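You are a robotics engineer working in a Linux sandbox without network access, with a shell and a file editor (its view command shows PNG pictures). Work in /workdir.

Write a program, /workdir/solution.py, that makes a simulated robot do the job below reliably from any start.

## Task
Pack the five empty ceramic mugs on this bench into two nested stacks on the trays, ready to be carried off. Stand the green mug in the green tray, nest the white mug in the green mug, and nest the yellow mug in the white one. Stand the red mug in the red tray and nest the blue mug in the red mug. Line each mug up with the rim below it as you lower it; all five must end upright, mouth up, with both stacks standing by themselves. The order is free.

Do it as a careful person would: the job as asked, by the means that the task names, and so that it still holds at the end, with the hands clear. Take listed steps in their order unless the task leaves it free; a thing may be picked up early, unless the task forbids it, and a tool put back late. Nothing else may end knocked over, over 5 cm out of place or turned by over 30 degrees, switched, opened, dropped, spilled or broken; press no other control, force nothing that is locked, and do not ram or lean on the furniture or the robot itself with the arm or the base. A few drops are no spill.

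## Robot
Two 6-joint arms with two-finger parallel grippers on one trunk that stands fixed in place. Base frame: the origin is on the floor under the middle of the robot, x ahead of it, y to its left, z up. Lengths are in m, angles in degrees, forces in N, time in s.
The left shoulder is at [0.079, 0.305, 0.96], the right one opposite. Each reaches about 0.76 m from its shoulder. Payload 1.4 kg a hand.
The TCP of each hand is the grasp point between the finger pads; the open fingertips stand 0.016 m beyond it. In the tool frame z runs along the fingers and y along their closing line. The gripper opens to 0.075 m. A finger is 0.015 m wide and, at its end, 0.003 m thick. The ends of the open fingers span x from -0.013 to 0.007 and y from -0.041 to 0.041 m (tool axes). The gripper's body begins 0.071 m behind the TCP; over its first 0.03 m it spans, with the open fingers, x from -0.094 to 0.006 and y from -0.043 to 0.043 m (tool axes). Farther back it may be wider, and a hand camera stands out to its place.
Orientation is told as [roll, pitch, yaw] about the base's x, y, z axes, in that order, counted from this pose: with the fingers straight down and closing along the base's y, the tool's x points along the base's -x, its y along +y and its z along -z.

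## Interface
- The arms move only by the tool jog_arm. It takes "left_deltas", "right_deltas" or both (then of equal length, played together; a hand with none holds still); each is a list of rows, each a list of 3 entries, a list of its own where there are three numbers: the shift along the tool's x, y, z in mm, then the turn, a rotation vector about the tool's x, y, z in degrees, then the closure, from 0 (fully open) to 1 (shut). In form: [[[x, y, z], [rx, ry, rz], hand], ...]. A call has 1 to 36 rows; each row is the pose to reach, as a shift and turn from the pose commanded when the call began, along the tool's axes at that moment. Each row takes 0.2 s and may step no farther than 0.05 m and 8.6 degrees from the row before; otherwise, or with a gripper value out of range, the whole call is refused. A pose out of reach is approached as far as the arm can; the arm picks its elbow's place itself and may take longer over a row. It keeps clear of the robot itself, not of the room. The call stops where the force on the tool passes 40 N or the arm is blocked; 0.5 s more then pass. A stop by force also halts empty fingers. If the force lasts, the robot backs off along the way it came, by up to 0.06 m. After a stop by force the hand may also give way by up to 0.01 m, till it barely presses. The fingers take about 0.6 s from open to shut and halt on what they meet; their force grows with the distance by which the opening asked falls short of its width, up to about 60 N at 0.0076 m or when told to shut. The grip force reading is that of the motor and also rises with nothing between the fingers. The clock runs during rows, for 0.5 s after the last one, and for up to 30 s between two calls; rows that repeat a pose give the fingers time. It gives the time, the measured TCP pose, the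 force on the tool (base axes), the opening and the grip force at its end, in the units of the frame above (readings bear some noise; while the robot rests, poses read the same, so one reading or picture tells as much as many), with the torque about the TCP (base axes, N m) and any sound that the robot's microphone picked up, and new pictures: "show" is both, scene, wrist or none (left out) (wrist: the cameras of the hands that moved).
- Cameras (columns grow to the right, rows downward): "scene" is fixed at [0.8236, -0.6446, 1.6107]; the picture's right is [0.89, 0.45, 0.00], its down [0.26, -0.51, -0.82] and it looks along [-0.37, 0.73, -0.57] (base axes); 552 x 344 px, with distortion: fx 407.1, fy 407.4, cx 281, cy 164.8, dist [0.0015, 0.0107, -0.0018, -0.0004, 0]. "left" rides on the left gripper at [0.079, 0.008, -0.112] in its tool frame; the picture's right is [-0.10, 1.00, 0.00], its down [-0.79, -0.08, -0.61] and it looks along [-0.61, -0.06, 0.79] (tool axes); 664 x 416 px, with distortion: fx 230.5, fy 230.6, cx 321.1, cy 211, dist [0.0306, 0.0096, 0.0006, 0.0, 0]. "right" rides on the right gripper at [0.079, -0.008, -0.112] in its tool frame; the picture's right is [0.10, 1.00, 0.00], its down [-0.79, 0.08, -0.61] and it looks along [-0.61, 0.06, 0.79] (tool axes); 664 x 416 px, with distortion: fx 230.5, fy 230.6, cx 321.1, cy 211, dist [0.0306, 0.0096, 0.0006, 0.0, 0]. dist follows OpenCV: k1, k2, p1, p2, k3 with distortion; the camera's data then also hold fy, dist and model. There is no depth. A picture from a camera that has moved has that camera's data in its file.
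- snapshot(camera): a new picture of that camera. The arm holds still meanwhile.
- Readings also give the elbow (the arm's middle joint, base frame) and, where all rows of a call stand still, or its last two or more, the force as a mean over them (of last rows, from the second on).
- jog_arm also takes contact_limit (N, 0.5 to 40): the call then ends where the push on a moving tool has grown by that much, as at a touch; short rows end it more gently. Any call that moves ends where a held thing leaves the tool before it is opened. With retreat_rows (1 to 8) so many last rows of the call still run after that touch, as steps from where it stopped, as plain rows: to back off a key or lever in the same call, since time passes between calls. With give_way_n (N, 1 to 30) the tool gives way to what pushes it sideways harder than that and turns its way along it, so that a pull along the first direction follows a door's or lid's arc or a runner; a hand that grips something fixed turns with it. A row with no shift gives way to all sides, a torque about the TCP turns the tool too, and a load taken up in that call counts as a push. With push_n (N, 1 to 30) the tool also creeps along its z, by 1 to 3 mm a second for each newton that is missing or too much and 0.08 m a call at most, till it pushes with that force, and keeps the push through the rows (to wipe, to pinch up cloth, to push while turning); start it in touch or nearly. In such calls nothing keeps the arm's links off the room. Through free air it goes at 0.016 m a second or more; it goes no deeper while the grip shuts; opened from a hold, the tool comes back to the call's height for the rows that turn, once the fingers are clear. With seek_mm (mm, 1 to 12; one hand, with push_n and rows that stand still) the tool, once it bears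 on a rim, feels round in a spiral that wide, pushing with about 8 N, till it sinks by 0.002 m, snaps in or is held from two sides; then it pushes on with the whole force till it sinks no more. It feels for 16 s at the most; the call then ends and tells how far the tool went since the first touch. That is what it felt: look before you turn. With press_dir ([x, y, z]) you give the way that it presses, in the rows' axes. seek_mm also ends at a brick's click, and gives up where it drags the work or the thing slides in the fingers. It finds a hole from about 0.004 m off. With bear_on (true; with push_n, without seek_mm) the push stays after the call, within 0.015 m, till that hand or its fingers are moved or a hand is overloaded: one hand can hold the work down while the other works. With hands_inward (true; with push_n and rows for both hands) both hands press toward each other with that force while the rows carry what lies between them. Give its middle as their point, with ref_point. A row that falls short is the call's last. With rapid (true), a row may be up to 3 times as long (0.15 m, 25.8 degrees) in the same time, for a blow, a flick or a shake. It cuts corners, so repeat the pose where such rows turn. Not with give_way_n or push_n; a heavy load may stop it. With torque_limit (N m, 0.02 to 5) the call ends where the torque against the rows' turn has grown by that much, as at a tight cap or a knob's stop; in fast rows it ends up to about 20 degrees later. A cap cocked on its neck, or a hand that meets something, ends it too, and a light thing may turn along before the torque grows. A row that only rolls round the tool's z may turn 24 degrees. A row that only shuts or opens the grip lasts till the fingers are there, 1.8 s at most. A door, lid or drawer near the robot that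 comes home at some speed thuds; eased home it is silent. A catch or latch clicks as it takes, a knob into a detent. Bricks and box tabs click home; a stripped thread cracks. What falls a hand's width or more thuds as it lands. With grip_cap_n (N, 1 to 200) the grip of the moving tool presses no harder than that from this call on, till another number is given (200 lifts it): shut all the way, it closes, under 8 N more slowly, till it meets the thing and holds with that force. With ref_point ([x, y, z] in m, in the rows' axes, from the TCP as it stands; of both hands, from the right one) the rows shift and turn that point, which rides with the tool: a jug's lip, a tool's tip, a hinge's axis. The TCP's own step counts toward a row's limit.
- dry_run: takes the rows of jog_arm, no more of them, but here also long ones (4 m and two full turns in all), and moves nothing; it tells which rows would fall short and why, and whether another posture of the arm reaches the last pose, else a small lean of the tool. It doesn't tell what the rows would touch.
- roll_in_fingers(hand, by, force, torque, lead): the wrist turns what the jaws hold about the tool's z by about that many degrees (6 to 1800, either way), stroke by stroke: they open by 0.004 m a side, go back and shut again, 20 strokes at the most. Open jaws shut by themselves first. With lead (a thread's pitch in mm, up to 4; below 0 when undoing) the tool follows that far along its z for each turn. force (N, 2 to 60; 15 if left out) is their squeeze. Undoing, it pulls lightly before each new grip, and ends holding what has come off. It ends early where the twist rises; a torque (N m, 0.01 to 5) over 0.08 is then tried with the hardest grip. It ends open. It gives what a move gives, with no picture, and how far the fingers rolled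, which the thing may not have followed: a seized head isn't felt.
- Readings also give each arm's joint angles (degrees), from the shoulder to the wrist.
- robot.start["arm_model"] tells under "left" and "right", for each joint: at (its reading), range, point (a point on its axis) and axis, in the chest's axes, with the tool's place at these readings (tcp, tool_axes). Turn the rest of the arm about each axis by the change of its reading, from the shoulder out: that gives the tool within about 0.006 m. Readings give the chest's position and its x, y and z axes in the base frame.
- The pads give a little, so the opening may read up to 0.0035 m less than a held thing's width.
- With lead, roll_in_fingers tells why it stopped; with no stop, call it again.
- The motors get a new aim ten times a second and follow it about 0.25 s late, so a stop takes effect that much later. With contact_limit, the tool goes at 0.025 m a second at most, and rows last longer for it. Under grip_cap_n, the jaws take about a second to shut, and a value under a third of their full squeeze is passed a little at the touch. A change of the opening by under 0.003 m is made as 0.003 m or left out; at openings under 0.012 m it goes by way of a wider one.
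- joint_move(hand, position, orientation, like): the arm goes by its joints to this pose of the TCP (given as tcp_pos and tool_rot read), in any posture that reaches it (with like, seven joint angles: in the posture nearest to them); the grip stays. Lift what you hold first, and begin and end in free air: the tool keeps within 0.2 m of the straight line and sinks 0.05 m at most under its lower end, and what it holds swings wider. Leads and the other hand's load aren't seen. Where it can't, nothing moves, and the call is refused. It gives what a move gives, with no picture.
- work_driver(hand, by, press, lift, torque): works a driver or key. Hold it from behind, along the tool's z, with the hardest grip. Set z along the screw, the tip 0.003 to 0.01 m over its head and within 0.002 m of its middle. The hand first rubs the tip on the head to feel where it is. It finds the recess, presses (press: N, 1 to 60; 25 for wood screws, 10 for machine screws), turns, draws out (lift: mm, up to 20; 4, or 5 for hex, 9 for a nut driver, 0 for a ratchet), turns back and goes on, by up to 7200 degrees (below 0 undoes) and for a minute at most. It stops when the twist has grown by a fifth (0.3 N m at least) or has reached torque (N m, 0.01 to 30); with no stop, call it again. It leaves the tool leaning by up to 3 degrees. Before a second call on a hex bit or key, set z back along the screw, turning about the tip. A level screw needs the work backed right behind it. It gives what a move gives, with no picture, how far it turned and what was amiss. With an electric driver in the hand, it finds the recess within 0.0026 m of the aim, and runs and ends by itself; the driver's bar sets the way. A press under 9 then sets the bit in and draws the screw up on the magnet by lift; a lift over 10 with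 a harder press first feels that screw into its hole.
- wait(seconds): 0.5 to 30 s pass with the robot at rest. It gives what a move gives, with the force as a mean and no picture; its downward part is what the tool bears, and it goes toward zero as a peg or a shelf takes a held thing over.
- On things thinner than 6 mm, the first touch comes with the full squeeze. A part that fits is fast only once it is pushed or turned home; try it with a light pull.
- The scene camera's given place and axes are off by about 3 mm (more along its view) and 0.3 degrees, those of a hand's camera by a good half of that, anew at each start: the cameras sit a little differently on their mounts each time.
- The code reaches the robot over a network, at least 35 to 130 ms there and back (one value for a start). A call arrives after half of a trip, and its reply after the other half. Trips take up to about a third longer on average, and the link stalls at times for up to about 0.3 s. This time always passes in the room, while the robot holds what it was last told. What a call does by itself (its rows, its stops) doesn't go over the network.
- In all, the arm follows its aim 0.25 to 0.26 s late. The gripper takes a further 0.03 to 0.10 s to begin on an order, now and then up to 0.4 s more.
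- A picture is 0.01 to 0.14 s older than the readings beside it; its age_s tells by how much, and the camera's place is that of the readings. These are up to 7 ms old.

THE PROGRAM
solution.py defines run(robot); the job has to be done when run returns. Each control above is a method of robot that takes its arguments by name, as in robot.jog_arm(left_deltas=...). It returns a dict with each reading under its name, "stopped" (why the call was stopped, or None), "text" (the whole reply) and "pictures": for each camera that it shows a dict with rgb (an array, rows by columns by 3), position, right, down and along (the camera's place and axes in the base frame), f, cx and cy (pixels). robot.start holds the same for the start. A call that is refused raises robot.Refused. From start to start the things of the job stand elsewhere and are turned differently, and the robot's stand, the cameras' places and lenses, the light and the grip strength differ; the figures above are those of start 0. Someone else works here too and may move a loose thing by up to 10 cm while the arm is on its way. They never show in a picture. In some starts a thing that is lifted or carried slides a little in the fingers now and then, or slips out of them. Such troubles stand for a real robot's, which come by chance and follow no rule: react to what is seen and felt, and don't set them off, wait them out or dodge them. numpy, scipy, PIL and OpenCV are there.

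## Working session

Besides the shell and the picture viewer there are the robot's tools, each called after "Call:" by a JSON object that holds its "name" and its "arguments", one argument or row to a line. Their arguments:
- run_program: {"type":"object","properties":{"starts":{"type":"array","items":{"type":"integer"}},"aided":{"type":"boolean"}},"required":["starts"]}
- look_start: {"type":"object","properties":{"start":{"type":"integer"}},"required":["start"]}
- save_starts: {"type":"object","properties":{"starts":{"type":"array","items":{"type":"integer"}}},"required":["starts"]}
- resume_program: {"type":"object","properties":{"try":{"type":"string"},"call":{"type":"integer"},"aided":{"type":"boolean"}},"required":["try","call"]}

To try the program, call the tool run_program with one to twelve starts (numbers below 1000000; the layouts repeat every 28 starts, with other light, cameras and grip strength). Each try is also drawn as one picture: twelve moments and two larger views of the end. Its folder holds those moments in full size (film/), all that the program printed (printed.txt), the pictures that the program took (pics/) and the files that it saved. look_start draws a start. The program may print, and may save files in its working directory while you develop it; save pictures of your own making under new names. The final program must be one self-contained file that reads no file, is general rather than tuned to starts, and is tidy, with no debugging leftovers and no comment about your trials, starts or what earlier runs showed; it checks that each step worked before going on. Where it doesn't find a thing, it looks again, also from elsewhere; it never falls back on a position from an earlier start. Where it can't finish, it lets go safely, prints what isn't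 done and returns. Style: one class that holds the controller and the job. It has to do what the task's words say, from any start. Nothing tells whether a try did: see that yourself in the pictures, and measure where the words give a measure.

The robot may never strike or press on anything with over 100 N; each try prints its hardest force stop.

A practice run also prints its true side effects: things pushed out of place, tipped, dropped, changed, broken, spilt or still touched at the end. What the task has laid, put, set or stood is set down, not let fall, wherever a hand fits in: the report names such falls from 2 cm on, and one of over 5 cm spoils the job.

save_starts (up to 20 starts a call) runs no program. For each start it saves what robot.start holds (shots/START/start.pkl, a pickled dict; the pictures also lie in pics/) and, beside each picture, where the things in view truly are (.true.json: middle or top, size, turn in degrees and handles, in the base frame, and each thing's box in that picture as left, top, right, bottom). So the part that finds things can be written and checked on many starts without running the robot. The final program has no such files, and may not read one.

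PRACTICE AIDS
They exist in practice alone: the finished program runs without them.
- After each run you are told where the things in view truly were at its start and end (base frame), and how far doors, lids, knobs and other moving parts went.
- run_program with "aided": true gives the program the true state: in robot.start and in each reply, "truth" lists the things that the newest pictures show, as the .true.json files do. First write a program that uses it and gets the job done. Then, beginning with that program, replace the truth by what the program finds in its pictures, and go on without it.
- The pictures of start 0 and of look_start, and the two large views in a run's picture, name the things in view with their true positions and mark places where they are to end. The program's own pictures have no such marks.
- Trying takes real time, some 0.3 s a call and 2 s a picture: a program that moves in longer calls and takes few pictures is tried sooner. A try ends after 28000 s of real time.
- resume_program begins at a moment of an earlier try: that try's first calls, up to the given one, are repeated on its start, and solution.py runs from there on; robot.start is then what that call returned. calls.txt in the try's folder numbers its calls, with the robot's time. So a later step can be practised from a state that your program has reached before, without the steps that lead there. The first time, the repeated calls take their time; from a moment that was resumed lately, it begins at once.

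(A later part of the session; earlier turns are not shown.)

Call:
{"name": "run_program", "arguments": {
  "starts": [20,14,112,113,114,115,116,117,118,119,120,121],
  "aided": true
}}

```text
start 20: the program ran to its end; ended at 601 s after 255 calls; force stops 0; side effects: none; picture: runs/029_start20/film.png
truly, at the start (base frame, m): mug middle [0.44, 0.075, 0.927], turned 170.0 degrees; passed tray top [0.64, 0.047, 0.883], turned -6.0 degrees; mug middle [0.495, 0.318, 0.927], turned 126.0 degrees; mug middle [0.474, -0.105, 0.927], turned 0.0 degrees; mug middle [0.426, -0.268, 0.927], turned -90.0 degrees; repair tray top [0.72, -0.24, 0.883], turned -160.0 degrees; mug middle [0.545, -0.435, 0.927], turned 72.0 degrees; record bench beige drawer middle [0.555, 0.305, 0.757], slid to 0.0 (shut 0.0, open 0.34); record bench black drawer middle [0.555, -0.275, 0.757], slid to 0.0 (shut 0.0, open 0.34); velvet brush middle [0.507, 0.605, 0.896], turned -90.0 degrees; record cleaner pump button middle [0.682, 0.225, 1.014], slid to -0.0 (shut 0.0, open 0.003); passed tray middle [0.64, 0.047, 0.895], turned -6.0 degrees; repair tray middle [0.72, -0.24, 0.895], turned -160.0 degrees
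truly, at the end (base frame, m): mug middle [0.625, 0.044, 0.931], turned 157.0 degrees; passed tray top [0.64, 0.047, 0.883], turned -5.0 degrees; mug middle [0.624, 0.045, 1.022], turned 156.0 degrees; mug middle [0.62, 0.047, 1.114], turned 157.0 degrees; mug middle [0.707, -0.244, 0.931], turned -172.0 degrees; repair tray top [0.72, -0.24, 0.883], turned -160.0 degrees; mug middle [0.707, -0.243, 1.023], turned -174.0 degrees; record cleaner vacuum switch middle [0.672, 0.285, 1.022], turned to -0.0 degrees (shut 0.0, open 50.0); record cleaner pump button middle [0.682, 0.225, 1.014], slid to -0.0 (shut 0.0, open 0.003); velvet brush middle [0.507, 0.605, 0.896], turned -90.0 degrees; record bench black drawer middle [0.555, -0.275, 0.757], slid to 0.0 (shut 0.0, open 0.34); record bench beige drawer middle [0.555, 0.305, 0.757], slid to 0.0 (shut 0.0, open 0.34); velvet lips middle [0.761, 0.225, 1.034], slid to -0.0 (shut 0.0, open 0.005); record cleaner motor switch middle [0.672, 0.555, 1.022], turned to -0.0 degrees (shut 0.0, open 50.0); repair tray middle [0.72, -0.24, 0.895], turned -160.0 degrees; passed tray middle [0.64, 0.047, 0.895], turned -5.0 degrees
truly, parts that move: record bench beige drawer slides from 0 (shut) to 340 (open) mm: 0 at the start, 0 to 0 on the way, 0 at the end; record bench black drawer slides from 0 (shut) to 340 (open) mm: 0 at the start, 0 to 0 on the way, 0 at the end; record cleaner pump button slides from 0 (shut) to 3 (open) mm: -0 at the start, -0 to -0 on the way, -0 at the end; velvet lips slides from 0 (shut) to 5 (open) mm: -0 at the start, -0 to -0 on the way, -0 at the end; record cleaner vacuum switch turns from 0 (shut) to 50 (open) degrees: -0 at the start, -0 to -0 on the way, -0 at the end; record cleaner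 motor switch turns from 0 (shut) to 50 (open) degrees: -0 at the start, -0 to -0 on the way, -0 at the end; suction wand turns from 0 (shut) to 85 (open) degrees: 0 at the start, 0 to 0 on the way, 0 at the end; record cleaner platter turns from 0 (shut) to 360 (open) degrees: 0 at the start, 0 to 0 on the way, 0 at the end
Both stacks stand.

start 14: the program ran to its end; ended at 48 s after 27 calls; force stops 0; side effects: none; picture: runs/029_start14/film.png
truly, at the start (base frame, m): mug middle [0.434, 0.108, 0.927], turned 118.0 degrees; passed tray top [0.715, 0.044, 0.883], turned 19.0 degrees; mug middle [0.553, 0.367, 0.927], turned -173.0 degrees; mug middle [0.499, -0.083, 0.927], turned -18.0 degrees; mug middle [0.444, -0.251, 0.927], turned -100.0 degrees; repair tray top [0.714, -0.227, 0.883], turned -5.0 degrees; mug middle [0.528, -0.406, 0.927], turned -75.0 degrees; record bench beige drawer middle [0.555, 0.305, 0.757], slid to 0.0 (shut 0.0, open 0.34); record bench black drawer middle [0.555, -0.275, 0.757], slid to 0.0 (shut 0.0, open 0.34); velvet brush middle [0.507, 0.605, 0.896], turned -90.0 degrees; record cleaner pump button middle [0.682, 0.225, 1.014], slid to -0.0 (shut 0.0, open 0.003); repair tray middle [0.714, -0.227, 0.895], turned -5.0 degrees
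truly, at the end (base frame, m): mug middle [0.434, 0.108, 0.927], turned 118.0 degrees; passed tray top [0.715, 0.044, 0.883], turned 19.0 degrees; mug middle [0.553, 0.367, 0.927], turned -173.0 degrees; mug middle [0.499, -0.083, 0.927], turned -18.0 degrees; mug middle [0.443, -0.27, 0.927], turned -99.0 degrees; repair tray top [0.714, -0.227, 0.883], turned -5.0 degrees; mug middle [0.528, -0.406, 0.927], turned -75.0 degrees; record cleaner vacuum switch middle [0.672, 0.285, 1.022], turned to -0.0 degrees (shut 0.0, open 50.0); record cleaner pump button middle [0.682, 0.225, 1.014], slid to -0.0 (shut 0.0, open 0.003); record bench black drawer middle [0.555, -0.275, 0.757], slid to 0.0 (shut 0.0, open 0.34); velvet brush middle [0.507, 0.605, 0.896], turned -90.0 degrees; record bench beige drawer middle [0.555, 0.305, 0.757], slid to 0.0 (shut 0.0, open 0.34); record cleaner motor switch middle [0.672, 0.555, 1.022], turned to -0.0 degrees (shut 0.0, open 50.0); repair tray middle [0.714, -0.227, 0.895], turned -5.0 degrees; velvet lips middle [0.761, 0.225, 1.034], slid to -0.0 (shut 0.0, open 0.005)
truly, parts that move: record bench beige drawer slides from 0 (shut) to 340 (open) mm: 0 at the start, 0 to 0 on the way, 0 at the end; record bench black drawer slides from 0 (shut) to 340 (open) mm: 0 at the start, 0 to 0 on the way, 0 at the end; record cleaner pump button slides from 0 (shut) to 3 (open) mm: -0 at the start, -0 to -0 on the way, -0 at the end; record cleaner vacuum switch turns from 0 (shut) to 50 (open) degrees: -0 at the start, -0 to -0 on the way, -0 at the end; record cleaner motor switch turns from 0 (shut) to 50 (open) degrees: -0 at the start, -0 to -0 on the way, -0 at the end; velvet lips slides from 0 (shut) to 5 (open) mm: -0 at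 the start, -0 to -0 on the way, -0 at the end
Setback with the red mug: it has slipped out of the fingers
.arccos(np.clip(poses[..., 2, 2], -1, 1)))
                                        ~~~~~^^^^^^^^^^^
TypeError: 'NoneType' object is not subscriptable

start 112: the program ran to its end; ended at 9 s after 7 calls; force stops 0; side effects: none; picture: runs/029_start112/film.png
truly, at the start (base frame, m): mug middle [0.44, 0.273, 0.927], turned -4.0 degrees; passed tray top [0.682, 0.371, 0.883], turned -22.0 degrees; mug middle [0.452, 0.528, 0.927], turned 114.0 degrees; mug middle [0.514, 0.151, 0.927], turned 154.0 degrees; mug middle [0.458, -0.044, 0.927], turned 53.0 degrees; repair tray top [0.745, 0.04, 0.883], turned -7.0 degrees; mug middle [0.665, -0.141, 0.927], turned 86.0 degrees; record bench beige drawer middle [0.555, 0.605, 0.757], slid to 0.0 (shut 0.0, open 0.34); passed tray middle [0.682, 0.371, 0.895], turned -22.0 degrees; record bench black drawer middle [0.555, 0.025, 0.757], slid to 0.0 (shut 0.0, open 0.34); record cleaner pump button middle [0.682, 0.525, 1.014], slid to -0.0 (shut 0.0, open 0.003)
truly, at the end (base frame, m): mug middle [0.44, 0.273, 0.927], turned -4.0 degrees; passed tray top [0.682, 0.371, 0.883], turned -22.0 degrees; mug middle [0.452, 0.528, 0.927], turned 114.0 degrees; mug middle [0.514, 0.151, 0.927], turned 154.0 degrees; mug middle [0.458, -0.044, 0.927], turned 53.0 degrees; repair tray top [0.745, 0.04, 0.883], turned -7.0 degrees; mug middle [0.665, -0.141, 0.927], turned 86.0 degrees; record cleaner pump button middle [0.682, 0.525, 1.014], slid to -0.0 (shut 0.0, open 0.003); passed tray middle [0.682, 0.371, 0.895], turned -22.0 degrees; record cleaner vacuum switch middle [0.672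, 0.585, 1.022], turned to -0.0 degrees (shut 0.0, open 50.0)
truly, parts that move: record bench beige drawer slides from 0 (shut) to 340 (open) mm: 0 at the start, 0 to 0 on the way, 0 at the end; record bench black drawer slides from 0 (shut) to 340 (open) mm: 0 at the start, 0 to 0 on the way, 0 at the end; record cleaner pump button slides from 0 (shut) to 3 (open) mm: -0 at the start, -0 to -0 on the way, -0 at the end; record cleaner vacuum switch turns from 0 (shut) to 50 (open) degrees: -0 at the start, -0 to -0 on the way, -0 at the end
.arccos(np.clip(poses[..., 2, 2], -1, 1)))
                                        ~~~~~^^^^^^^^^^^
TypeError: 'NoneType' object is not subscriptable

start 113: the program ran to its end; ended at 697 s after 367 calls; force stops 0; side effects: none; picture: runs/029_start113/film.png
truly, at the start (base frame, m): mug middle [0.463, 0.326, 0.927], turned 110.0 degrees; passed tray top [0.65, 0.192, 0.884], turned 0.0 degrees; mug middle [0.491, 0.467, 0.927], turned -13.0 degrees; mug middle [0.528, 0.052, 0.927], turned 0.0 degrees; mug middle [0.458, -0.215, 0.927], turned 6.0 degrees; repair tray top [0.67, -0.12, 0.883], turned -2.0 degrees; mug middle [0.65, -0.282, 0.927], turned -93.0 degrees; velvet brush middle [0.507, 0.705, 0.896], turned -90.0 degrees; record bench black drawer middle [0.555, -0.175, 0.757], slid to 0.0 (shut 0.0, open 0.34); record bench beige drawer middle [0.555, 0.405, 0.757], slid to 0.0 (shut 0.0, open 0.34); repair tray middle [0.67, -0.12, 0.895], turned -2.0 degrees
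truly, at the end (base frame, m): mug middle [0.638, 0.201, 0.933], turned 171.0 degrees; passed tray top [0.65, 0.192, 0.884], turned 0.0 degrees; mug middle [0.638, 0.2, 1.024], turned 171.0 degrees; mug middle [0.637, 0.199, 1.115], turned 170.0 degrees; mug middle [0.654, -0.122, 0.931], turned -164.0 degrees; repair tray top [0.67, -0.12, 0.883], turned -2.0 degrees; mug middle [0.654, -0.122, 1.023], turned -164.0 degrees; record cleaner vacuum switch middle [0.672, 0.385, 1.022], turned to -0.0 degrees (shut 0.0, open 50.0); record cleaner pump button middle [0.682, 0.325, 1.014], slid to -0.0 (shut 0.0, open 0.003); passed tray middle [0.65, 0.192, 0.896], turned 0.0 degrees; repair tray middle [0.67, -0.12, 0.895], turned -2.0 degrees; record bench beige drawer middle [0.555, 0.405, 0.757], slid to 0.0 (shut 0.0, open 0.34); record bench black drawer middle [0.555, -0.175, 0.757], slid to 0.0 (shut 0.0, open 0.34)
truly, parts that move: record bench black drawer slides from 0 (shut) to 340 (open) mm: 0 at the start, 0 to 0 on the way, 0 at the end; record bench beige drawer slides from 0 (shut) to 340 (open) mm: 0 at the start, 0 to 0 on the way, 0 at the end; record cleaner pump button slides from 0 (shut) to 3 (open) mm: -0 at the start, -0 to -0 on the way, -0 at the end; record cleaner vacuum switch turns from 0 (shut) to 50 (open) degrees: -0 at the start, -0 to -0 on the way, -0 at the end; velvet lips slides from 0 (shut) to 5 (open) mm: -0 at the start, -0 to -0 on the way, -0 at the end; suction wand turns from 0 (shut) to 85 (open) degrees: 0 at the start, 0 to 0 on the way, 0 at the end; record cleaner platter turns from 0 (shut) to 360 (open) degrees: 0 at the start, 0 to 0 on the way, 0 at the end; record cleaner motor switch turns from 0 (shut) to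 50 (open) degrees: -0 at the start, -0 to -0 on the way, -0 at the end
Setback with the white mug: it has not stayed in its place
Both stacks stand.

start 114: the program ran to its end; ended at 332 s after 172 calls; force stops 0; side effects: none; picture: runs/029_start114/film.png
truly, at the start (base frame, m): mug middle [0.541, 0.065, 0.927], turned -65.0 degrees; passed tray top [0.806, 0.082, 0.883], turned 0.0 degrees; mug middle [0.615, 0.248, 0.927], turned -6.0 degrees; mug middle [0.617, -0.096, 0.927], turned -175.0 degrees; mug middle [0.533, -0.242, 0.927], turned 103.0 degrees; repair tray top [0.732, -0.253, 0.883], turned 178.0 degrees; mug middle [0.568, -0.467, 0.927], turned 163.0 degrees; record bench beige drawer middle [0.655, 0.405, 0.757], slid to 0.0 (shut 0.0, open 0.34); record bench black drawer middle [0.655, -0.175, 0.757], slid to 0.0 (shut 0.0, open 0.34); repair tray middle [0.732, -0.253, 0.895], turned 178.0 degrees; record cleaner pump button middle [0.782, 0.325, 1.014], slid to -0.0 (shut 0.0, open 0.003)
truly, at the end (base frame, m): mug middle [0.774, 0.102, 0.931], turned 161.0 degrees; passed tray top [0.806, 0.082, 0.883], turned 0.0 degrees; mug middle [0.581, 0.274, 0.927], turned -4.0 degrees; mug middle [0.617, -0.096, 0.927], turned -175.0 degrees; mug middle [0.72, -0.255, 0.931], turned -176.0 degrees; mug middle [0.72, -0.255, 1.023], turned -175.0 degrees; record cleaner vacuum switch middle [0.772, 0.385, 1.022], turned to -0.0 degrees (shut 0.0, open 50.0)
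truly, parts that move: record bench beige drawer slides from 0 (shut) to 340 (open) mm: 0 at the start, 0 to 0 on the way, 0 at the end; record bench black drawer slides from 0 (shut) to 340 (open) mm: 0 at the start, 0 to 0 on the way, 0 at the end; record cleaner pump button slides from 0 (shut) to 3 (open) mm: -0 at the start, -0 to -0 on the way, -0 at the end; record cleaner vacuum switch turns from 0 (shut) to 50 (open) degrees: -0 at the start, -0 to -0 on the way, -0 at the end; velvet lips slides from 0 (shut) to 5 (open) mm: -0 at the start, -0 to -0 on the way, -0 at the end; suction wand turns from 0 (shut) to 85 (open) degrees: 0 at the start, 0 to 0 on the way, 0 at the end
Setback with the white mug: it has slipped out of the fingers
.arccos(np.clip(poses[..., 2, 2], -1, 1)))
                                        ~~~~~^^^^^^^^^^^
TypeError: 'NoneType' object is not subscriptable

start 115: the program ran to its end; ended at 110 s after 53 calls; force stops 0; side effects: mug0 tipped; picture: runs/029_start115/film.png
truly, at the start (base frame, m): mug middle [0.399, 0.224, 0.927], turned 23.0 degrees; passed tray top [0.699, 0.223, 0.883], turned -96.0 degrees; mug middle [0.507, 0.368, 0.927], turned -53.0 degrees; mug middle [0.437, 0.099, 0.927], turned 18.0 degrees; mug middle [0.474, -0.046, 0.927], turned -73.0 degrees; repair tray top [0.701, -0.036, 0.883], turned 20.0 degrees; mug middle [0.508, -0.218, 0.927], turned 93.0 degrees; record bench beige drawer middle [0.505, 0.655, 0.757], slid to 0.0 (shut 0.0, open 0.34); record bench black drawer middle [0.505, 0.075, 0.757], slid to 0.0 (shut 0.0, open 0.34); record cleaner pump button middle [0.632, 0.575, 1.014], slid to -0.0 (shut 0.0, open 0.003); passed tray middle [0.699, 0.223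, 0.895], turned -96.0 degrees
truly, at the end (base frame, m): mug middle [0.399, 0.224, 0.927], turned 23.0 degrees; passed tray top [0.699, 0.223, 0.883], turned -96.0 degrees; mug middle [0.507, 0.368, 0.927], turned -53.0 degrees; mug middle [0.437, 0.099, 0.927], turned 18.0 degrees; mug middle [0.427, -0.155, 0.911], turned -180.0 degrees; repair tray top [0.701, -0.036, 0.883], turned 20.0 degrees; mug middle [0.509, -0.219, 0.927], turned 93.0 degrees; record cleaner pump button middle [0.632, 0.575, 1.014], slid to -0.0 (shut 0.0, open 0.003); passed tray middle [0.699, 0.223, 0.895], turned -96.0 degrees; record cleaner vacuum switch middle [0.622, 0.635, 1.022], turned to -0.0 degrees (shut 0.0, open 50.0)
truly, parts that move: record bench beige drawer slides from 0 (shut) to 340 (open) mm: 0 at the start, 0 to 0 on the way, 0 at the end; record bench black drawer slides from 0 (shut) to 340 (open) mm: 0 at the start, 0 to 0 on the way, 0 at the end; record cleaner pump button slides from 0 (shut) to 3 (open) mm: -0 at the start, -0 to -0 on the way, -0 at the end; record cleaner vacuum switch turns from 0 (shut) to 50 (open) degrees: -0 at the start, -0 to -0 on the way, -0 at the end
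Setback with the red mug: it has slipped out of the fingers
.arccos(np.clip(poses[..., 2, 2], -1, 1)))
                                        ~~~~~^^^^^^^^^^^
TypeError: 'NoneType' object is not subscriptable

start 116: the program ran to its end; ended at 9 s after 7 calls; force stops 0; side effects: none; picture: runs/029_start116/film.png
truly, at the start (base frame, m): mug middle [0.435, 0.046, 0.927], turned 7.0 degrees; passed tray top [0.695, 0.096, 0.883], turned 149.0 degrees; mug middle [0.472, 0.202, 0.927], turned -14.0 degrees; mug middle [0.498, -0.092, 0.927], turned 3.0 degrees; mug middle [0.488, -0.259, 0.927], turned -177.0 degrees; repair tray top [0.788, -0.232, 0.883], turned -1.0 degrees; mug middle [0.503, -0.396, 0.927], turned 97.0 degrees; record bench beige drawer middle [0.555, 0.405, 0.757], slid to 0.0 (shut 0.0, open 0.34); record bench black drawer middle [0.555, -0.175, 0.757], slid to 0.0 (shut 0.0, open 0.34); record cleaner pump button middle [0.682, 0.325, 1.014], slid to -0.0 (shut 0.0, open 0.003); passed tray middle [0.695, 0.096, 0.895], turned 149.0 degrees; velvet brush middle [0.507, 0.705, 0.896], turned -90.0 degrees
truly, at the end (base frame, m): mug middle [0.435, 0.046, 0.927], turned 7.0 degrees; passed tray top [0.695, 0.096, 0.883], turned 149.0 degrees; mug middle [0.472, 0.202, 0.927], turned -14.0 degrees; mug middle [0.498, -0.092, 0.927], turned 3.0 degrees; mug middle [0.488, -0.259, 0.927], turned -177.0 degrees; repair tray top [0.788, -0.232, 0.883], turned -1.0 degrees; mug middle [0.503, -0.396, 0.927], turned 97.0 degrees; record cleaner vacuum switch middle [0.672, 0.385, 1.022], turned to -0.0 degrees (shut 0.0, open 50.0); record cleaner pump button middle [0.682, 0.325, 1.014], slid to -0.0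 (shut 0.0, open 0.003); velvet lips middle [0.761, 0.325, 1.034], slid to -0.0 (shut 0.0, open 0.005); record bench black drawer middle [0.555, -0.175, 0.757], slid to 0.0 (shut 0.0, open 0.34); record bench beige drawer middle [0.555, 0.405, 0.757], slid to 0.0 (shut 0.0, open 0.34)
truly, parts that move: record bench beige drawer slides from 0 (shut) to 340 (open) mm: 0 at the start, 0 to 0 on the way, 0 at the end; record bench black drawer slides from 0 (shut) to 340 (open) mm: 0 at the start, 0 to 0 on the way, 0 at the end; record cleaner pump button slides from 0 (shut) to 3 (open) mm: -0 at the start, -0 to -0 on the way, -0 at the end; velvet lips slides from 0 (shut) to 5 (open) mm: -0 at the start, -0 to -0 on the way, -0 at the end; record cleaner vacuum switch turns from 0 (shut) to 50 (open) degrees: -0 at the start, -0 to -0 on the way, -0 at the end
.arccos(np.clip(poses[..., 2, 2], -1, 1)))
                                        ~~~~~^^^^^^^^^^^
TypeError: 'NoneType' object is not subscriptable

start 117: the program ran to its end; ended at 754 s after 297 calls; force stops 0; side effects: none; picture: runs/029_start117/film.png
truly, at the start (base frame, m): mug middle [0.553, 0.108, 0.927], turned -78.0 degrees; passed tray top [0.706, 0.14, 0.883], turned -87.0 degrees; mug middle [0.572, 0.351, 0.927], turned -37.0 degrees; mug middle [0.434, -0.018, 0.927], turned -86.0 degrees; mug middle [0.459, -0.168, 0.927], turned -90.0 degrees; repair tray top [0.619, -0.15, 0.883], turned 0.0 degrees; mug middle [0.683, -0.318, 0.927], turned -127.0 degrees; record bench beige drawer middle [0.555, 0.405, 0.757], slid to 0.0 (shut 0.0, open 0.34); record bench black drawer middle [0.555, -0.175, 0.757], slid to 0.0 (shut 0.0, open 0.34); repair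 tray middle [0.619, -0.15, 0.895], turned 0.0 degrees; record cleaner pump button middle [0.682, 0.325, 1.014], slid to -0.0 (shut 0.0, open 0.003); passed tray middle [0.706, 0.14, 0.895], turned -87.0 degrees
truly, at the end (base frame, m): mug middle [0.687, 0.152, 0.931], turned 153.0 degrees; passed tray top [0.706, 0.14, 0.883], turned -87.0 degrees; mug middle [0.686, 0.149, 1.023], turned 166.0 degrees; mug middle [0.686, 0.149, 1.114], turned 166.0 degrees; mug middle [0.602, -0.155, 0.931], turned -165.0 degrees; repair tray top [0.619, -0.15, 0.883], turned 0.0 degrees; mug middle [0.602, -0.155, 1.022], turned -166.0 degrees; record cleaner vacuum switch middle [0.672, 0.385, 1.022], turned to -0.0 degrees (shut 0.0, open 50.0); record cleaner pump button middle [0.682, 0.325, 1.014], slid to -0.0 (shut 0.0, open 0.003); repair tray middle [0.619, -0.15, 0.895], turned 0.0 degrees; velvet lips middle [0.761, 0.325, 1.034], slid to -0.0 (shut 0.0, open 0.005); record bench beige drawer middle [0.555, 0.405, 0.757], slid to 0.0 (shut 0.0, open 0.34); record bench black drawer middle [0.555, -0.175, 0.757], slid to 0.0 (shut 0.0, open 0.34)
truly, parts that move: record bench beige drawer slides from 0 (shut) to 340 (open) mm: 0 at the start, 0 to 0 on the way, 0 at the end; record bench black drawer slides from 0 (shut) to 340 (open) mm: 0 at the start, 0 to 0 on the way, 0 at the end; record cleaner pump button slides from 0 (shut) to 3 (open) mm: -0 at the start, -0 to -0 on the way, -0 at the end; velvet lips slides from 0 (shut) to 5 (open) mm: -0 at the start, -0 to -0 on the way, -0 at the end; record cleaner vacuum switch turns from 0 (shut) to 50 (open) degrees: -0 at the start, -0 to -0 on the way, -0 at the end; suction wand turns from 0 (shut) to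 85 (open) degrees: 0 at the start, 0 to 0 on the way, 0 at the end; record cleaner platter turns from 0 (shut) to 360 (open) degrees: 0 at the start, 0 to 0 on the way, 0 at the end; record cleaner motor switch turns from 0 (shut) to 50 (open) degrees: -0 at the start, -0 to -0 on the way, -0 at the end
Both stacks stand.

start 118: the program ran to its end; ended at 9 s after 7 calls; force stops 0; side effects: none; picture: runs/029_start118/film.png
truly, at the start (base frame, m): mug middle [0.397, 0.252, 0.927], turned 180.0 degrees; passed tray top [0.6, 0.131, 0.883], turned 0.0 degrees; mug middle [0.524, 0.294, 0.927], turned -69.0 degrees; mug middle [0.452, -0.049, 0.927], turned 176.0 degrees; mug middle [0.404, -0.231, 0.927], turned -143.0 degrees; repair tray top [0.639, -0.167, 0.883], turned -93.0 degrees; mug middle [0.558, -0.339, 0.927], turned 0.0 degrees; record bench beige drawer middle [0.505, 0.555, 0.757], slid to 0.0 (shut 0.0, open 0.34); passed tray middle [0.6, 0.131, 0.895], turned 0.0 degrees; repair tray middle [0.639, -0.167, 0.895], turned -93.0 degrees; record bench black drawer middle [0.505, -0.025, 0.757], slid to 0.0 (shut 0.0, open 0.34)
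truly, at the end (base frame, m): mug middle [0.397, 0.252, 0.927], turned 180.0 degrees; passed tray top [0.6, 0.131, 0.883], turned 0.0 degrees; mug middle [0.524, 0.294, 0.927], turned -69.0 degrees; mug middle [0.452, -0.049, 0.927], turned 176.0 degrees; mug middle [0.404, -0.231, 0.927], turned -143.0 degrees; repair tray top [0.639, -0.167, 0.883], turned -93.0 degrees; mug middle [0.558, -0.339, 0.927], turned 0.0 degrees; record cleaner pump button middle [0.632, 0.475, 1.014], slid to -0.0 (shut 0.0, open 0.003); record cleaner vacuum switch middle [0.622, 0.535, 1.022], turned to -0.0 degrees (shut 0.0, open 50.0); passed tray middle [0.6, 0.131, 0.895], turned 0.0 degrees; repair tray middle [0.639, -0.167, 0.895], turned -93.0 degrees; velvet lips middle [0.711, 0.475, 1.034], slid to -0.0 (shut 0.0, open 0.005); suction wand middle [0.75, 0.476, 1.043], turned to 0.0 degrees (shut 0.0, open 85.0)
truly, parts that move: record bench beige drawer slides from 0 (shut) to 340 (open) mm: 0 at the start, 0 to 0 on the way, 0 at the end; record bench black drawer slides from 0 (shut) to 340 (open) mm: 0 at the start, 0 to 0 on the way, 0 at the end; suction wand turns from 0 (shut) to 85 (open) degrees: 0 at the start, 0 to 0 on the way, 0 at the end; record cleaner pump button slides from 0 (shut) to 3 (open) mm: -0 at the start, -0 to -0 on the way, -0 at the end; record cleaner vacuum switch turns from 0 (shut) to 50 (open) degrees: -0 at the start, -0 to -0 on the way, -0 at the end; velvet lips slides from 0 (shut) to 5 (open) mm: -0 at the start, -0 to -0 on the way, -0 at the end
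.arccos(np.clip(poses[..., 2, 2], -1, 1)))
                                        ~~~~~^^^^^^^^^^^
TypeError: 'NoneType' object is not subscriptable

start 119: the program ran to its end; ended at 421 s after 201 calls; force stops 0; side effects: mug2 tipped; picture: runs/029_start119/film.png
truly, at the start (base frame, m): mug middle [0.46, 0.165, 0.927], turned 79.0 degrees; passed tray top [0.666, 0.128, 0.883], turned 179.0 degrees; mug middle [0.587, 0.313, 0.927], turned -78.0 degrees; mug middle [0.452, 0.009, 0.927], turned -65.0 degrees; mug middle [0.453, -0.135, 0.927], turned 167.0 degrees; repair tray top [0.681, -0.061, 0.883], turned -176.0 degrees; mug middle [0.649, -0.422, 0.927], turned 16.0 degrees; record bench beige drawer middle [0.555, 0.455, 0.757], slid to 0.0 (shut 0.0, open 0.34); record bench black drawer middle [0.555, -0.125, 0.757], slid to 0.0 (shut 0.0, open 0.34); passed tray middle [0.666, 0.128, 0.895], turned 179.0 degrees; repair tray middle [0.681, -0.061, 0.895], turned -176.0 degrees
truly, at the end (base frame, m): mug middle [0.655, 0.124, 0.931], turned 163.0 degrees; passed tray top [0.667, 0.127, 0.883], turned 179.0 degrees; mug middle [0.5, 0.233, 0.911], turned 164.0 degrees; mug middle [0.452, 0.009, 0.927], turned -65.0 degrees; mug middle [0.706, -0.05, 0.931], turned -160.0 degrees; repair tray top [0.681, -0.061, 0.883], turned -176.0 degrees; mug middle [0.706, -0.049, 1.023], turned -161.0 degrees; record cleaner pump button middle [0.682, 0.375, 1.014], slid to -0.0 (shut 0.0, open 0.003); record cleaner vacuum switch middle [0.672, 0.435, 1.022], turned to -0.0 degrees (shut 0.0, open 50.0); velvet lips middle [0.761, 0.375, 1.034], slid to -0.0 (shut 0.0, open 0.005); passed tray middle [0.667, 0.127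, 0.895], turned 179.0 degrees
truly, parts that move: record bench beige drawer slides from 0 (shut) to 340 (open) mm: 0 at the start, 0 to 0 on the way, 0 at the end; record bench black drawer slides from 0 (shut) to 340 (open) mm: 0 at the start, 0 to 0 on the way, 0 at the end; record cleaner vacuum switch turns from 0 (shut) to 50 (open) degrees: -0 at the start, -0 to -0 on the way, -0 at the end; record cleaner pump button slides from 0 (shut) to 3 (open) mm: -0 at the start, -0 to -0 on the way, -0 at the end; velvet lips slides from 0 (shut) to 5 (open) mm: -0 at the start, -0 to -0 on the way, -0 at the end; suction wand turns from 0 (shut) to 85 (open) degrees: 0 at the start, 0 to 0 on the way, 0 at the end; record cleaner platter turns from 0 (shut) to 360 (open) degrees: 0 at the start, 0 to 0 on the way, 0 at the end; record cleaner motor switch turns from 0 (shut) to 50 (open) degrees: -0 at the start, -0 to -0 on the way, -0 at the end
Setback with the white mug: it has slipped out of the fingers
.arccos(np.clip(poses[..., 2, 2], -1, 1)))
                                        ~~~~~^^^^^^^^^^^
TypeError: 'NoneType' object is not subscriptable

start 120: the program ran to its end; ended at 9 s after 7 calls; force stops 0; side effects: none; picture: runs/029_start120/film.png
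truly, at the start (base frame, m): mug middle [0.429, 0.263, 0.927], turned 92.0 degrees; passed tray top [0.65, 0.192, 0.884], turned 0.0 degrees; mug middle [0.579, 0.454, 0.927], turned 22.0 degrees; mug middle [0.463, 0.05, 0.927], turned 102.0 degrees; mug middle [0.496, -0.141, 0.927], turned 50.0 degrees; repair tray top [0.693, -0.056, 0.883], turned -96.0 degrees; mug middle [0.565, -0.382, 0.927], turned 99.0 degrees; record bench beige drawer middle [0.555, 0.405, 0.757], slid to 0.0 (shut 0.0, open 0.34); record bench black drawer middle [0.555, -0.175, 0.757], slid to 0.0 (shut 0.0, open 0.34); velvet brush middle [0.507, 0.705, 0.896], turned -90.0 degrees; passed tray middle [0.65, 0.192, 0.896], turned 0.0 degrees; record cleaner pump button middle [0.682, 0.325, 1.014], slid to -0.0 (shut 0.0, open 0.003)
truly, at the end (base frame, m): mug middle [0.429, 0.263, 0.927], turned 92.0 degrees; passed tray top [0.65, 0.192, 0.884], turned 0.0 degrees; mug middle [0.579, 0.454, 0.927], turned 22.0 degrees; mug middle [0.463, 0.05, 0.927], turned 102.0 degrees; mug middle [0.496, -0.141, 0.927], turned 50.0 degrees; repair tray top [0.693, -0.056, 0.883], turned -96.0 degrees; mug middle [0.565, -0.382, 0.927], turned 99.0 degrees; record cleaner vacuum switch middle [0.672, 0.385, 1.022], turned to -0.0 degrees (shut 0.0, open 50.0); record cleaner pump button middle [0.682, 0.325, 1.014], slid to -0.0 (shut 0.0, open 0.003); passed tray middle [0.65, 0.192, 0.896], turned 0.0 degrees; velvet lips middle [0.761, 0.325, 1.034], slid to -0.0 (shut 0.0, open 0.005); record bench beige drawer middle [0.555, 0.405, 0.757], slid to 0.0 (shut 0.0, open 0.34); record bench black drawer middle [0.555, -0.175, 0.757], slid to 0.0 (shut 0.0, open 0.34)
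truly, parts that move: record bench beige drawer slides from 0 (shut) to 340 (open) mm: 0 at the start, 0 to 0 on the way, 0 at the end; record bench black drawer slides from 0 (shut) to 340 (open) mm: 0 at the start, 0 to 0 on the way, 0 at the end; record cleaner pump button slides from 0 (shut) to 3 (open) mm: -0 at the start, -0 to -0 on the way, -0 at the end; record cleaner vacuum switch turns from 0 (shut) to 50 (open) degrees: -0 at the start, -0 to -0 on the way, -0 at the end; velvet lips slides from 0 (shut) to 5 (open) mm: -0 at the start, -0 to -0 on the way, -0 at the end
.arccos(np.clip(poses[..., 2, 2], -1, 1)))
                                        ~~~~~^^^^^^^^^^^
TypeError: 'NoneType' object is not subscriptable

start 121: the program ran to its end; ended at 290 s after 124 calls; force stops 0; side effects: mug2 tipped; picture: runs/029_start121/film.png
truly, at the start (base frame, m): mug middle [0.432, 0.247, 0.927], turned 160.0 degrees; passed tray top [0.703, 0.272, 0.883], turned 75.0 degrees; mug middle [0.507, 0.524, 0.927], turned -162.0 degrees; mug middle [0.406, 0.076, 0.927], turned -95.0 degrees; mug middle [0.399, -0.131, 0.927], turned -100.0 degrees; repair tray top [0.732, -0.094, 0.883], turned -174.0 degrees; mug middle [0.484, -0.314, 0.927], turned -143.0 degrees; record bench beige drawer middle [0.505, 0.555, 0.757], slid to 0.0 (shut 0.0, open 0.34); record bench black drawer middle [0.505, -0.025, 0.757], slid to 0.0 (shut 0.0, open 0.34); record cleaner pump button middle [0.632, 0.475, 1.014], slid to -0.0 (shut 0.0, open 0.003); passed tray middle [0.703, 0.272, 0.895], turned 75.0 degrees
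truly, at the end (base frame, m): mug middle [0.689, 0.266, 0.931], turned -152.0 degrees; passed tray top [0.703, 0.272, 0.883], turned 75.0 degrees; mug middle [0.383, 0.535, 0.911], turned -111.0 degrees; mug middle [0.406, 0.076, 0.927], turned -95.0 degrees; mug middle [0.725, -0.098, 0.931], turned -163.0 degrees; repair tray top [0.732, -0.094, 0.883], turned -174.0 degrees; mug middle [0.725, -0.098, 1.023], turned -162.0 degrees; record cleaner pump button middle [0.632, 0.475, 1.014], slid to -0.0 (shut 0.0, open 0.003); record cleaner vacuum switch middle [0.622, 0.535, 1.022], turned to -0.0 degrees (shut 0.0, open 50.0); velvet lips middle [0.711, 0.475, 1.034], slid to -0.0 (shut 0.0, open 0.005); passed tray middle [0.703, 0.272, 0.895], turned 75.0 degrees; suction wand middle [0.75, 0.476, 1.043], turned to 0.0 degrees (shut 0.0, open 85.0)
truly, parts that move: record bench beige drawer slides from 0 (shut) to 340 (open) mm: 0 at the start, 0 to 0 on the way, 0 at the end; record bench black drawer slides from 0 (shut) to 340 (open) mm: 0 at the start, 0 to 0 on the way, 0 at the end; record cleaner pump button slides from 0 (shut) to 3 (open) mm: -0 at the start, -0 to -0 on the way, -0 at the end; suction wand turns from 0 (shut) to 85 (open) degrees: 0 at the start, 0 to 0 on the way, 0 at the end; record cleaner vacuum switch turns from 0 (shut) to 50 (open) degrees: -0 at the start, -0 to -0 on the way, -0 at the end; velvet lips slides from 0 (shut) to 5 (open) mm: -0 at the start, -0 to -0 on the way, -0 at the end; record cleaner motor switch turns from 0 (shut) to 50 (open) degrees: -0 at the start, -0 to -0 on the way, -0 at the end; record cleaner platter turns from 0 (shut) to 360 (open) degrees: 0 at the start, 0 to 0 on the way, 0 at the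 end
Setback with the white mug: it has slipped out of the fingers
.arccos(np.clip(poses[..., 2, 2], -1, 1)))
                                        ~~~~~^^^^^^^^^^^
TypeError: 'NoneType' object is not subscriptable
```

```bash
cd /workdir && for r in 14 114 115 119 121; do echo "== $r"; grep -B7 -A3 "slipped" runs/029_start$r/log.txt | head -12 | cut -c1-150; done; echo; grep -B12 -A22 "has not stayed" runs/029_start113/log.txt | cut -c1-170; sed -n '/def rivals/,/def observe/p' src/d_look.py
```

```text
== 14
  7 survey#0 9s g119/205 w73/105 y174/227 r128/150 b87/101
  7 advance red
 10  look#1 2s
 13  look#2 2s
 13  pick right handle pitch 45 at [ 44.7 -23.4] yaw -99 to [ 71.4 -23. ] yaw -174
 17   look#3 2s red~17mm/2° held w13.8 tilt1.7 z17 e96/119 pitch46
   STOP 18 stopped in row 6 (right hand): the held thing left the tool; the commanded pose is now the measured one
     ! advance it has slipped out of the fingers
 19 empty_hand 
 19 empty_hand 
 27 review#4 2s g31/66 w55/85 y59/72 red? b56/84
== 114
149   let_go 
153   look#31 8s green~5mm/3°
153 advance white
156  look#32 2s
161  look#33 2s
161  pick left rim pitch 55 at [60.  24.9] yaw 0 to [54.7 21. ] yaw -130
   STOP 163 stopped in row 7 (left hand): the held thing left the tool; the commanded pose is now the measured one
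      ! pick it has slipped out of the fingers
     ! advance it has slipped out of the fingers
164 empty_hand 
167 empty_hand 
172 review#34 3s g46/78P white? y38/76 r29/56P b38/61P
== 115
 32   look#5 5s
 32 advance red
 35  look#6 2s
 39  look#7 2s
 39  pick right handle pitch 55 at [46.5 -4. ] yaw -126 to [70.4 -4.2] yaw -158
 43   look#8 1s red~10mm/2° held w13.8 tilt1.7 z10 e101/114 pitch54
   STOP 44 stopped in row 7 (right hand): the held thing left the tool; the commanded pose is now the measured one
     ! advance it has slipped out of the fingers
 45 empty_hand 
 45 empty_hand 
 53 review#9 4s g70/103 w52/82 y91/132 red? b39/63
== 119
181 advance white
184  look#38 3s
187  look#39 6s
187  pick left handle pitch 55 at [57.  33.3] yaw -156 to [67.1 11.8] yaw 163
191   look#40 3s white~10mm/2° held w13.6 tilt2.3 z8 e79/129 pitch55
191  nest 
   STOP 192 stopped in row 7 (left hand): the held thing left the tool; the commanded pose is now the measured one
      ! nest it has slipped out of the fingers
     ! advance it has slipped out of the fingers
193 empty_hand 
196 empty_hand 
201 review#41 7s g57/98P white? y43/78 r24/62P b50/66P
== 121
103 advance white
106  look#21 4s
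110  look#22 3s
110  pick left handle pitch 55 at [51.8 52.8] yaw -162 to [69.7 27.4] yaw 178
114   look#23 3s white~8mm/3° held w13.8 tilt2.9 z5 e75/118 pitch55
114  nest 
   STOP 115 stopped in row 7 (left hand): the held thing left the tool; the commanded pose is now the measured one
      ! nest it has slipped out of the fingers
     ! advance it has slipped out of the fingers
116 empty_hand 
119 empty_hand 
124 review#24 3s g70/136P white? y46/70 r11/38P b32/66P

208  pick left handle pitch 55 at [47.1 46.6] yaw -110 to [65.2 18.9] yaw 169
212   look#43 1s white~17mm/2° held w13.8 tilt1.5 z16 e64/93 pitch56
212  nest 
216   look#44 5s white~346mm/80° held w13.8 tilt0.7 z127 e71/118 pitch56 white-seat [ 3.4  2.4 31.4] t0.7
216   watch 
220   look#45 4s held w13.8 tilt0.9 z125 e106/161 pitch56 white-seat [ 3.5  2.  30. ] t0.9
227   look#46 3s white~18mm/1° held w13.8 tilt0.1 z107 e111/163 pitch56 white-seat [-1.2 -0.  12.4] t0.1
232   look#47 2s white~6mm/0° held w13.8 tilt0.2 z102 e116/161 pitch56 white-seat [ 0.6 -0.4  6.5] t0.2
232   lower 
237   look#48 2s white~7mm/0° held w13.8 tilt0.3 z94 e78/121 pitch56 white-seat [ 0.7 -1.5 -0.9] t0.3
237   let_go 
242   look#49 3s white~3mm/8° white-seat [ 3.9 -1.6 -0.4] t7.9
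     ! advance it has not stayed in its place
242 empty_hand 
242 empty_hand 
247 review#50 4s g67/138P w117/161 y165/236 r76/180P b159/178P white-seat [ 4.7 -2.1 -0.1] t7.7
247 advance white
250  look#51 3s white-seat [ 4.7 -1.2 -1.4] t8.2
256  look#52 5s white-seat [ 5.2 -1.8 -0.4] t7.5
256  pick left handle pitch 55 at [65.7 18.8] yaw 170 to [65.3 19. ] yaw 169
260   look#53 4s white~15mm/2° held w13.8 tilt6.2 z110 e64/106 pitch56 white-seat [ 1.1 -0.7 14.8] t6.2
260  nest 
263   look#54 2s white~21mm/7° held w13.8 tilt0.3 z130 e66/105 pitch56 white-seat [-5.1 -2.9 35.2] t0.3
263   watch 
267   look#55 2s held w13.8 tilt0.3 z129 e107/154 pitch56 white-seat [-3.7 -3.1 34.2] t0.3
274   look#56 3s white~25mm/1° held w13.8 tilt0.3 z105 e111/155 pitch56 white-seat [1.2 1.4 9.8] t0.3
281   look#57 2s held w13.8 tilt0.3 z103 e111/151 pitch56 white-seat [1.1 0.4 7.5] t0.3
281   lower 
286   look#58 2s white~9mm/0° held w13.8 tilt0.4 z94 e78/112 pitch56 white-seat [ 0.3 -1.1 -1.1] t0.4
286   let_go 
291   look#59 4s white-seat [ 0.1 -0.8 -1.2] t1.1
291 advance yellow
295  look#60 2s
300  look#61 5s
300  pick right rim pitch 45 at [50.5  4.5] yaw -3 to [44.3  4.7] yaw 87
    def rivals(self, views, part, alternatives):
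        """Other starts for the fit of a camera or a thing, each as new poses of the parts concerned."""
        if any(part is thing for thing in self.things):
            return [[(part, pose, self.freedom(part, 0.008))]
                    for pose in self.suggest(views, part, alternatives(part))]
        held = part.arm.held
        pose = register(part, [thing for thing in self.known() if thing is not held], 4)
        along = [(held, pose @ np.linalg.inv(part.pose) @ held.pose, held.leeway)] if held else []
        return [[(part, pose, 2 * part.leeway), *along]]

    def weigh(self, views, alternatives, trust):
        """Fits all that is known to the pictures. For a hand's camera or a thing that fits badly it
        tries other poses, and takes one if the gain outweighs the trust in what was expected."""
        parts = views + self.things

        def state():
            return [dict(vars(part)) for part in parts]

        def restore(saved):
            for part, values in zip(parts, saved):
                vars(part).update(values)

        start = state()
        best, outcome = fit_edges(views, self.known(), self.hidden), state()
        expected = [(thing, thing.pose) for thing in self.known()]
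        for doubtful in ([view for view in views[1:] if not shows(view, 0.4)]
                         + [thing for thing in self.things if not shows(thing, 0.64)]):
            restore(start)
            for changes in self.rivals(views, doubtful, alternatives):
                restore(start)
                for part, pose, allowance in changes:
                    part.pose, part.leeway = pose, allowance
                trial = state()
                rating = (fit_edges(views, self.known(), self.hidden)
                          - trust * sum(surprise(*pair) for pair in expected))
                if rating > best + 4:
                    best, start, outcome = rating, trial, state()
        restore(outcome)

    def observe(self, views):
```

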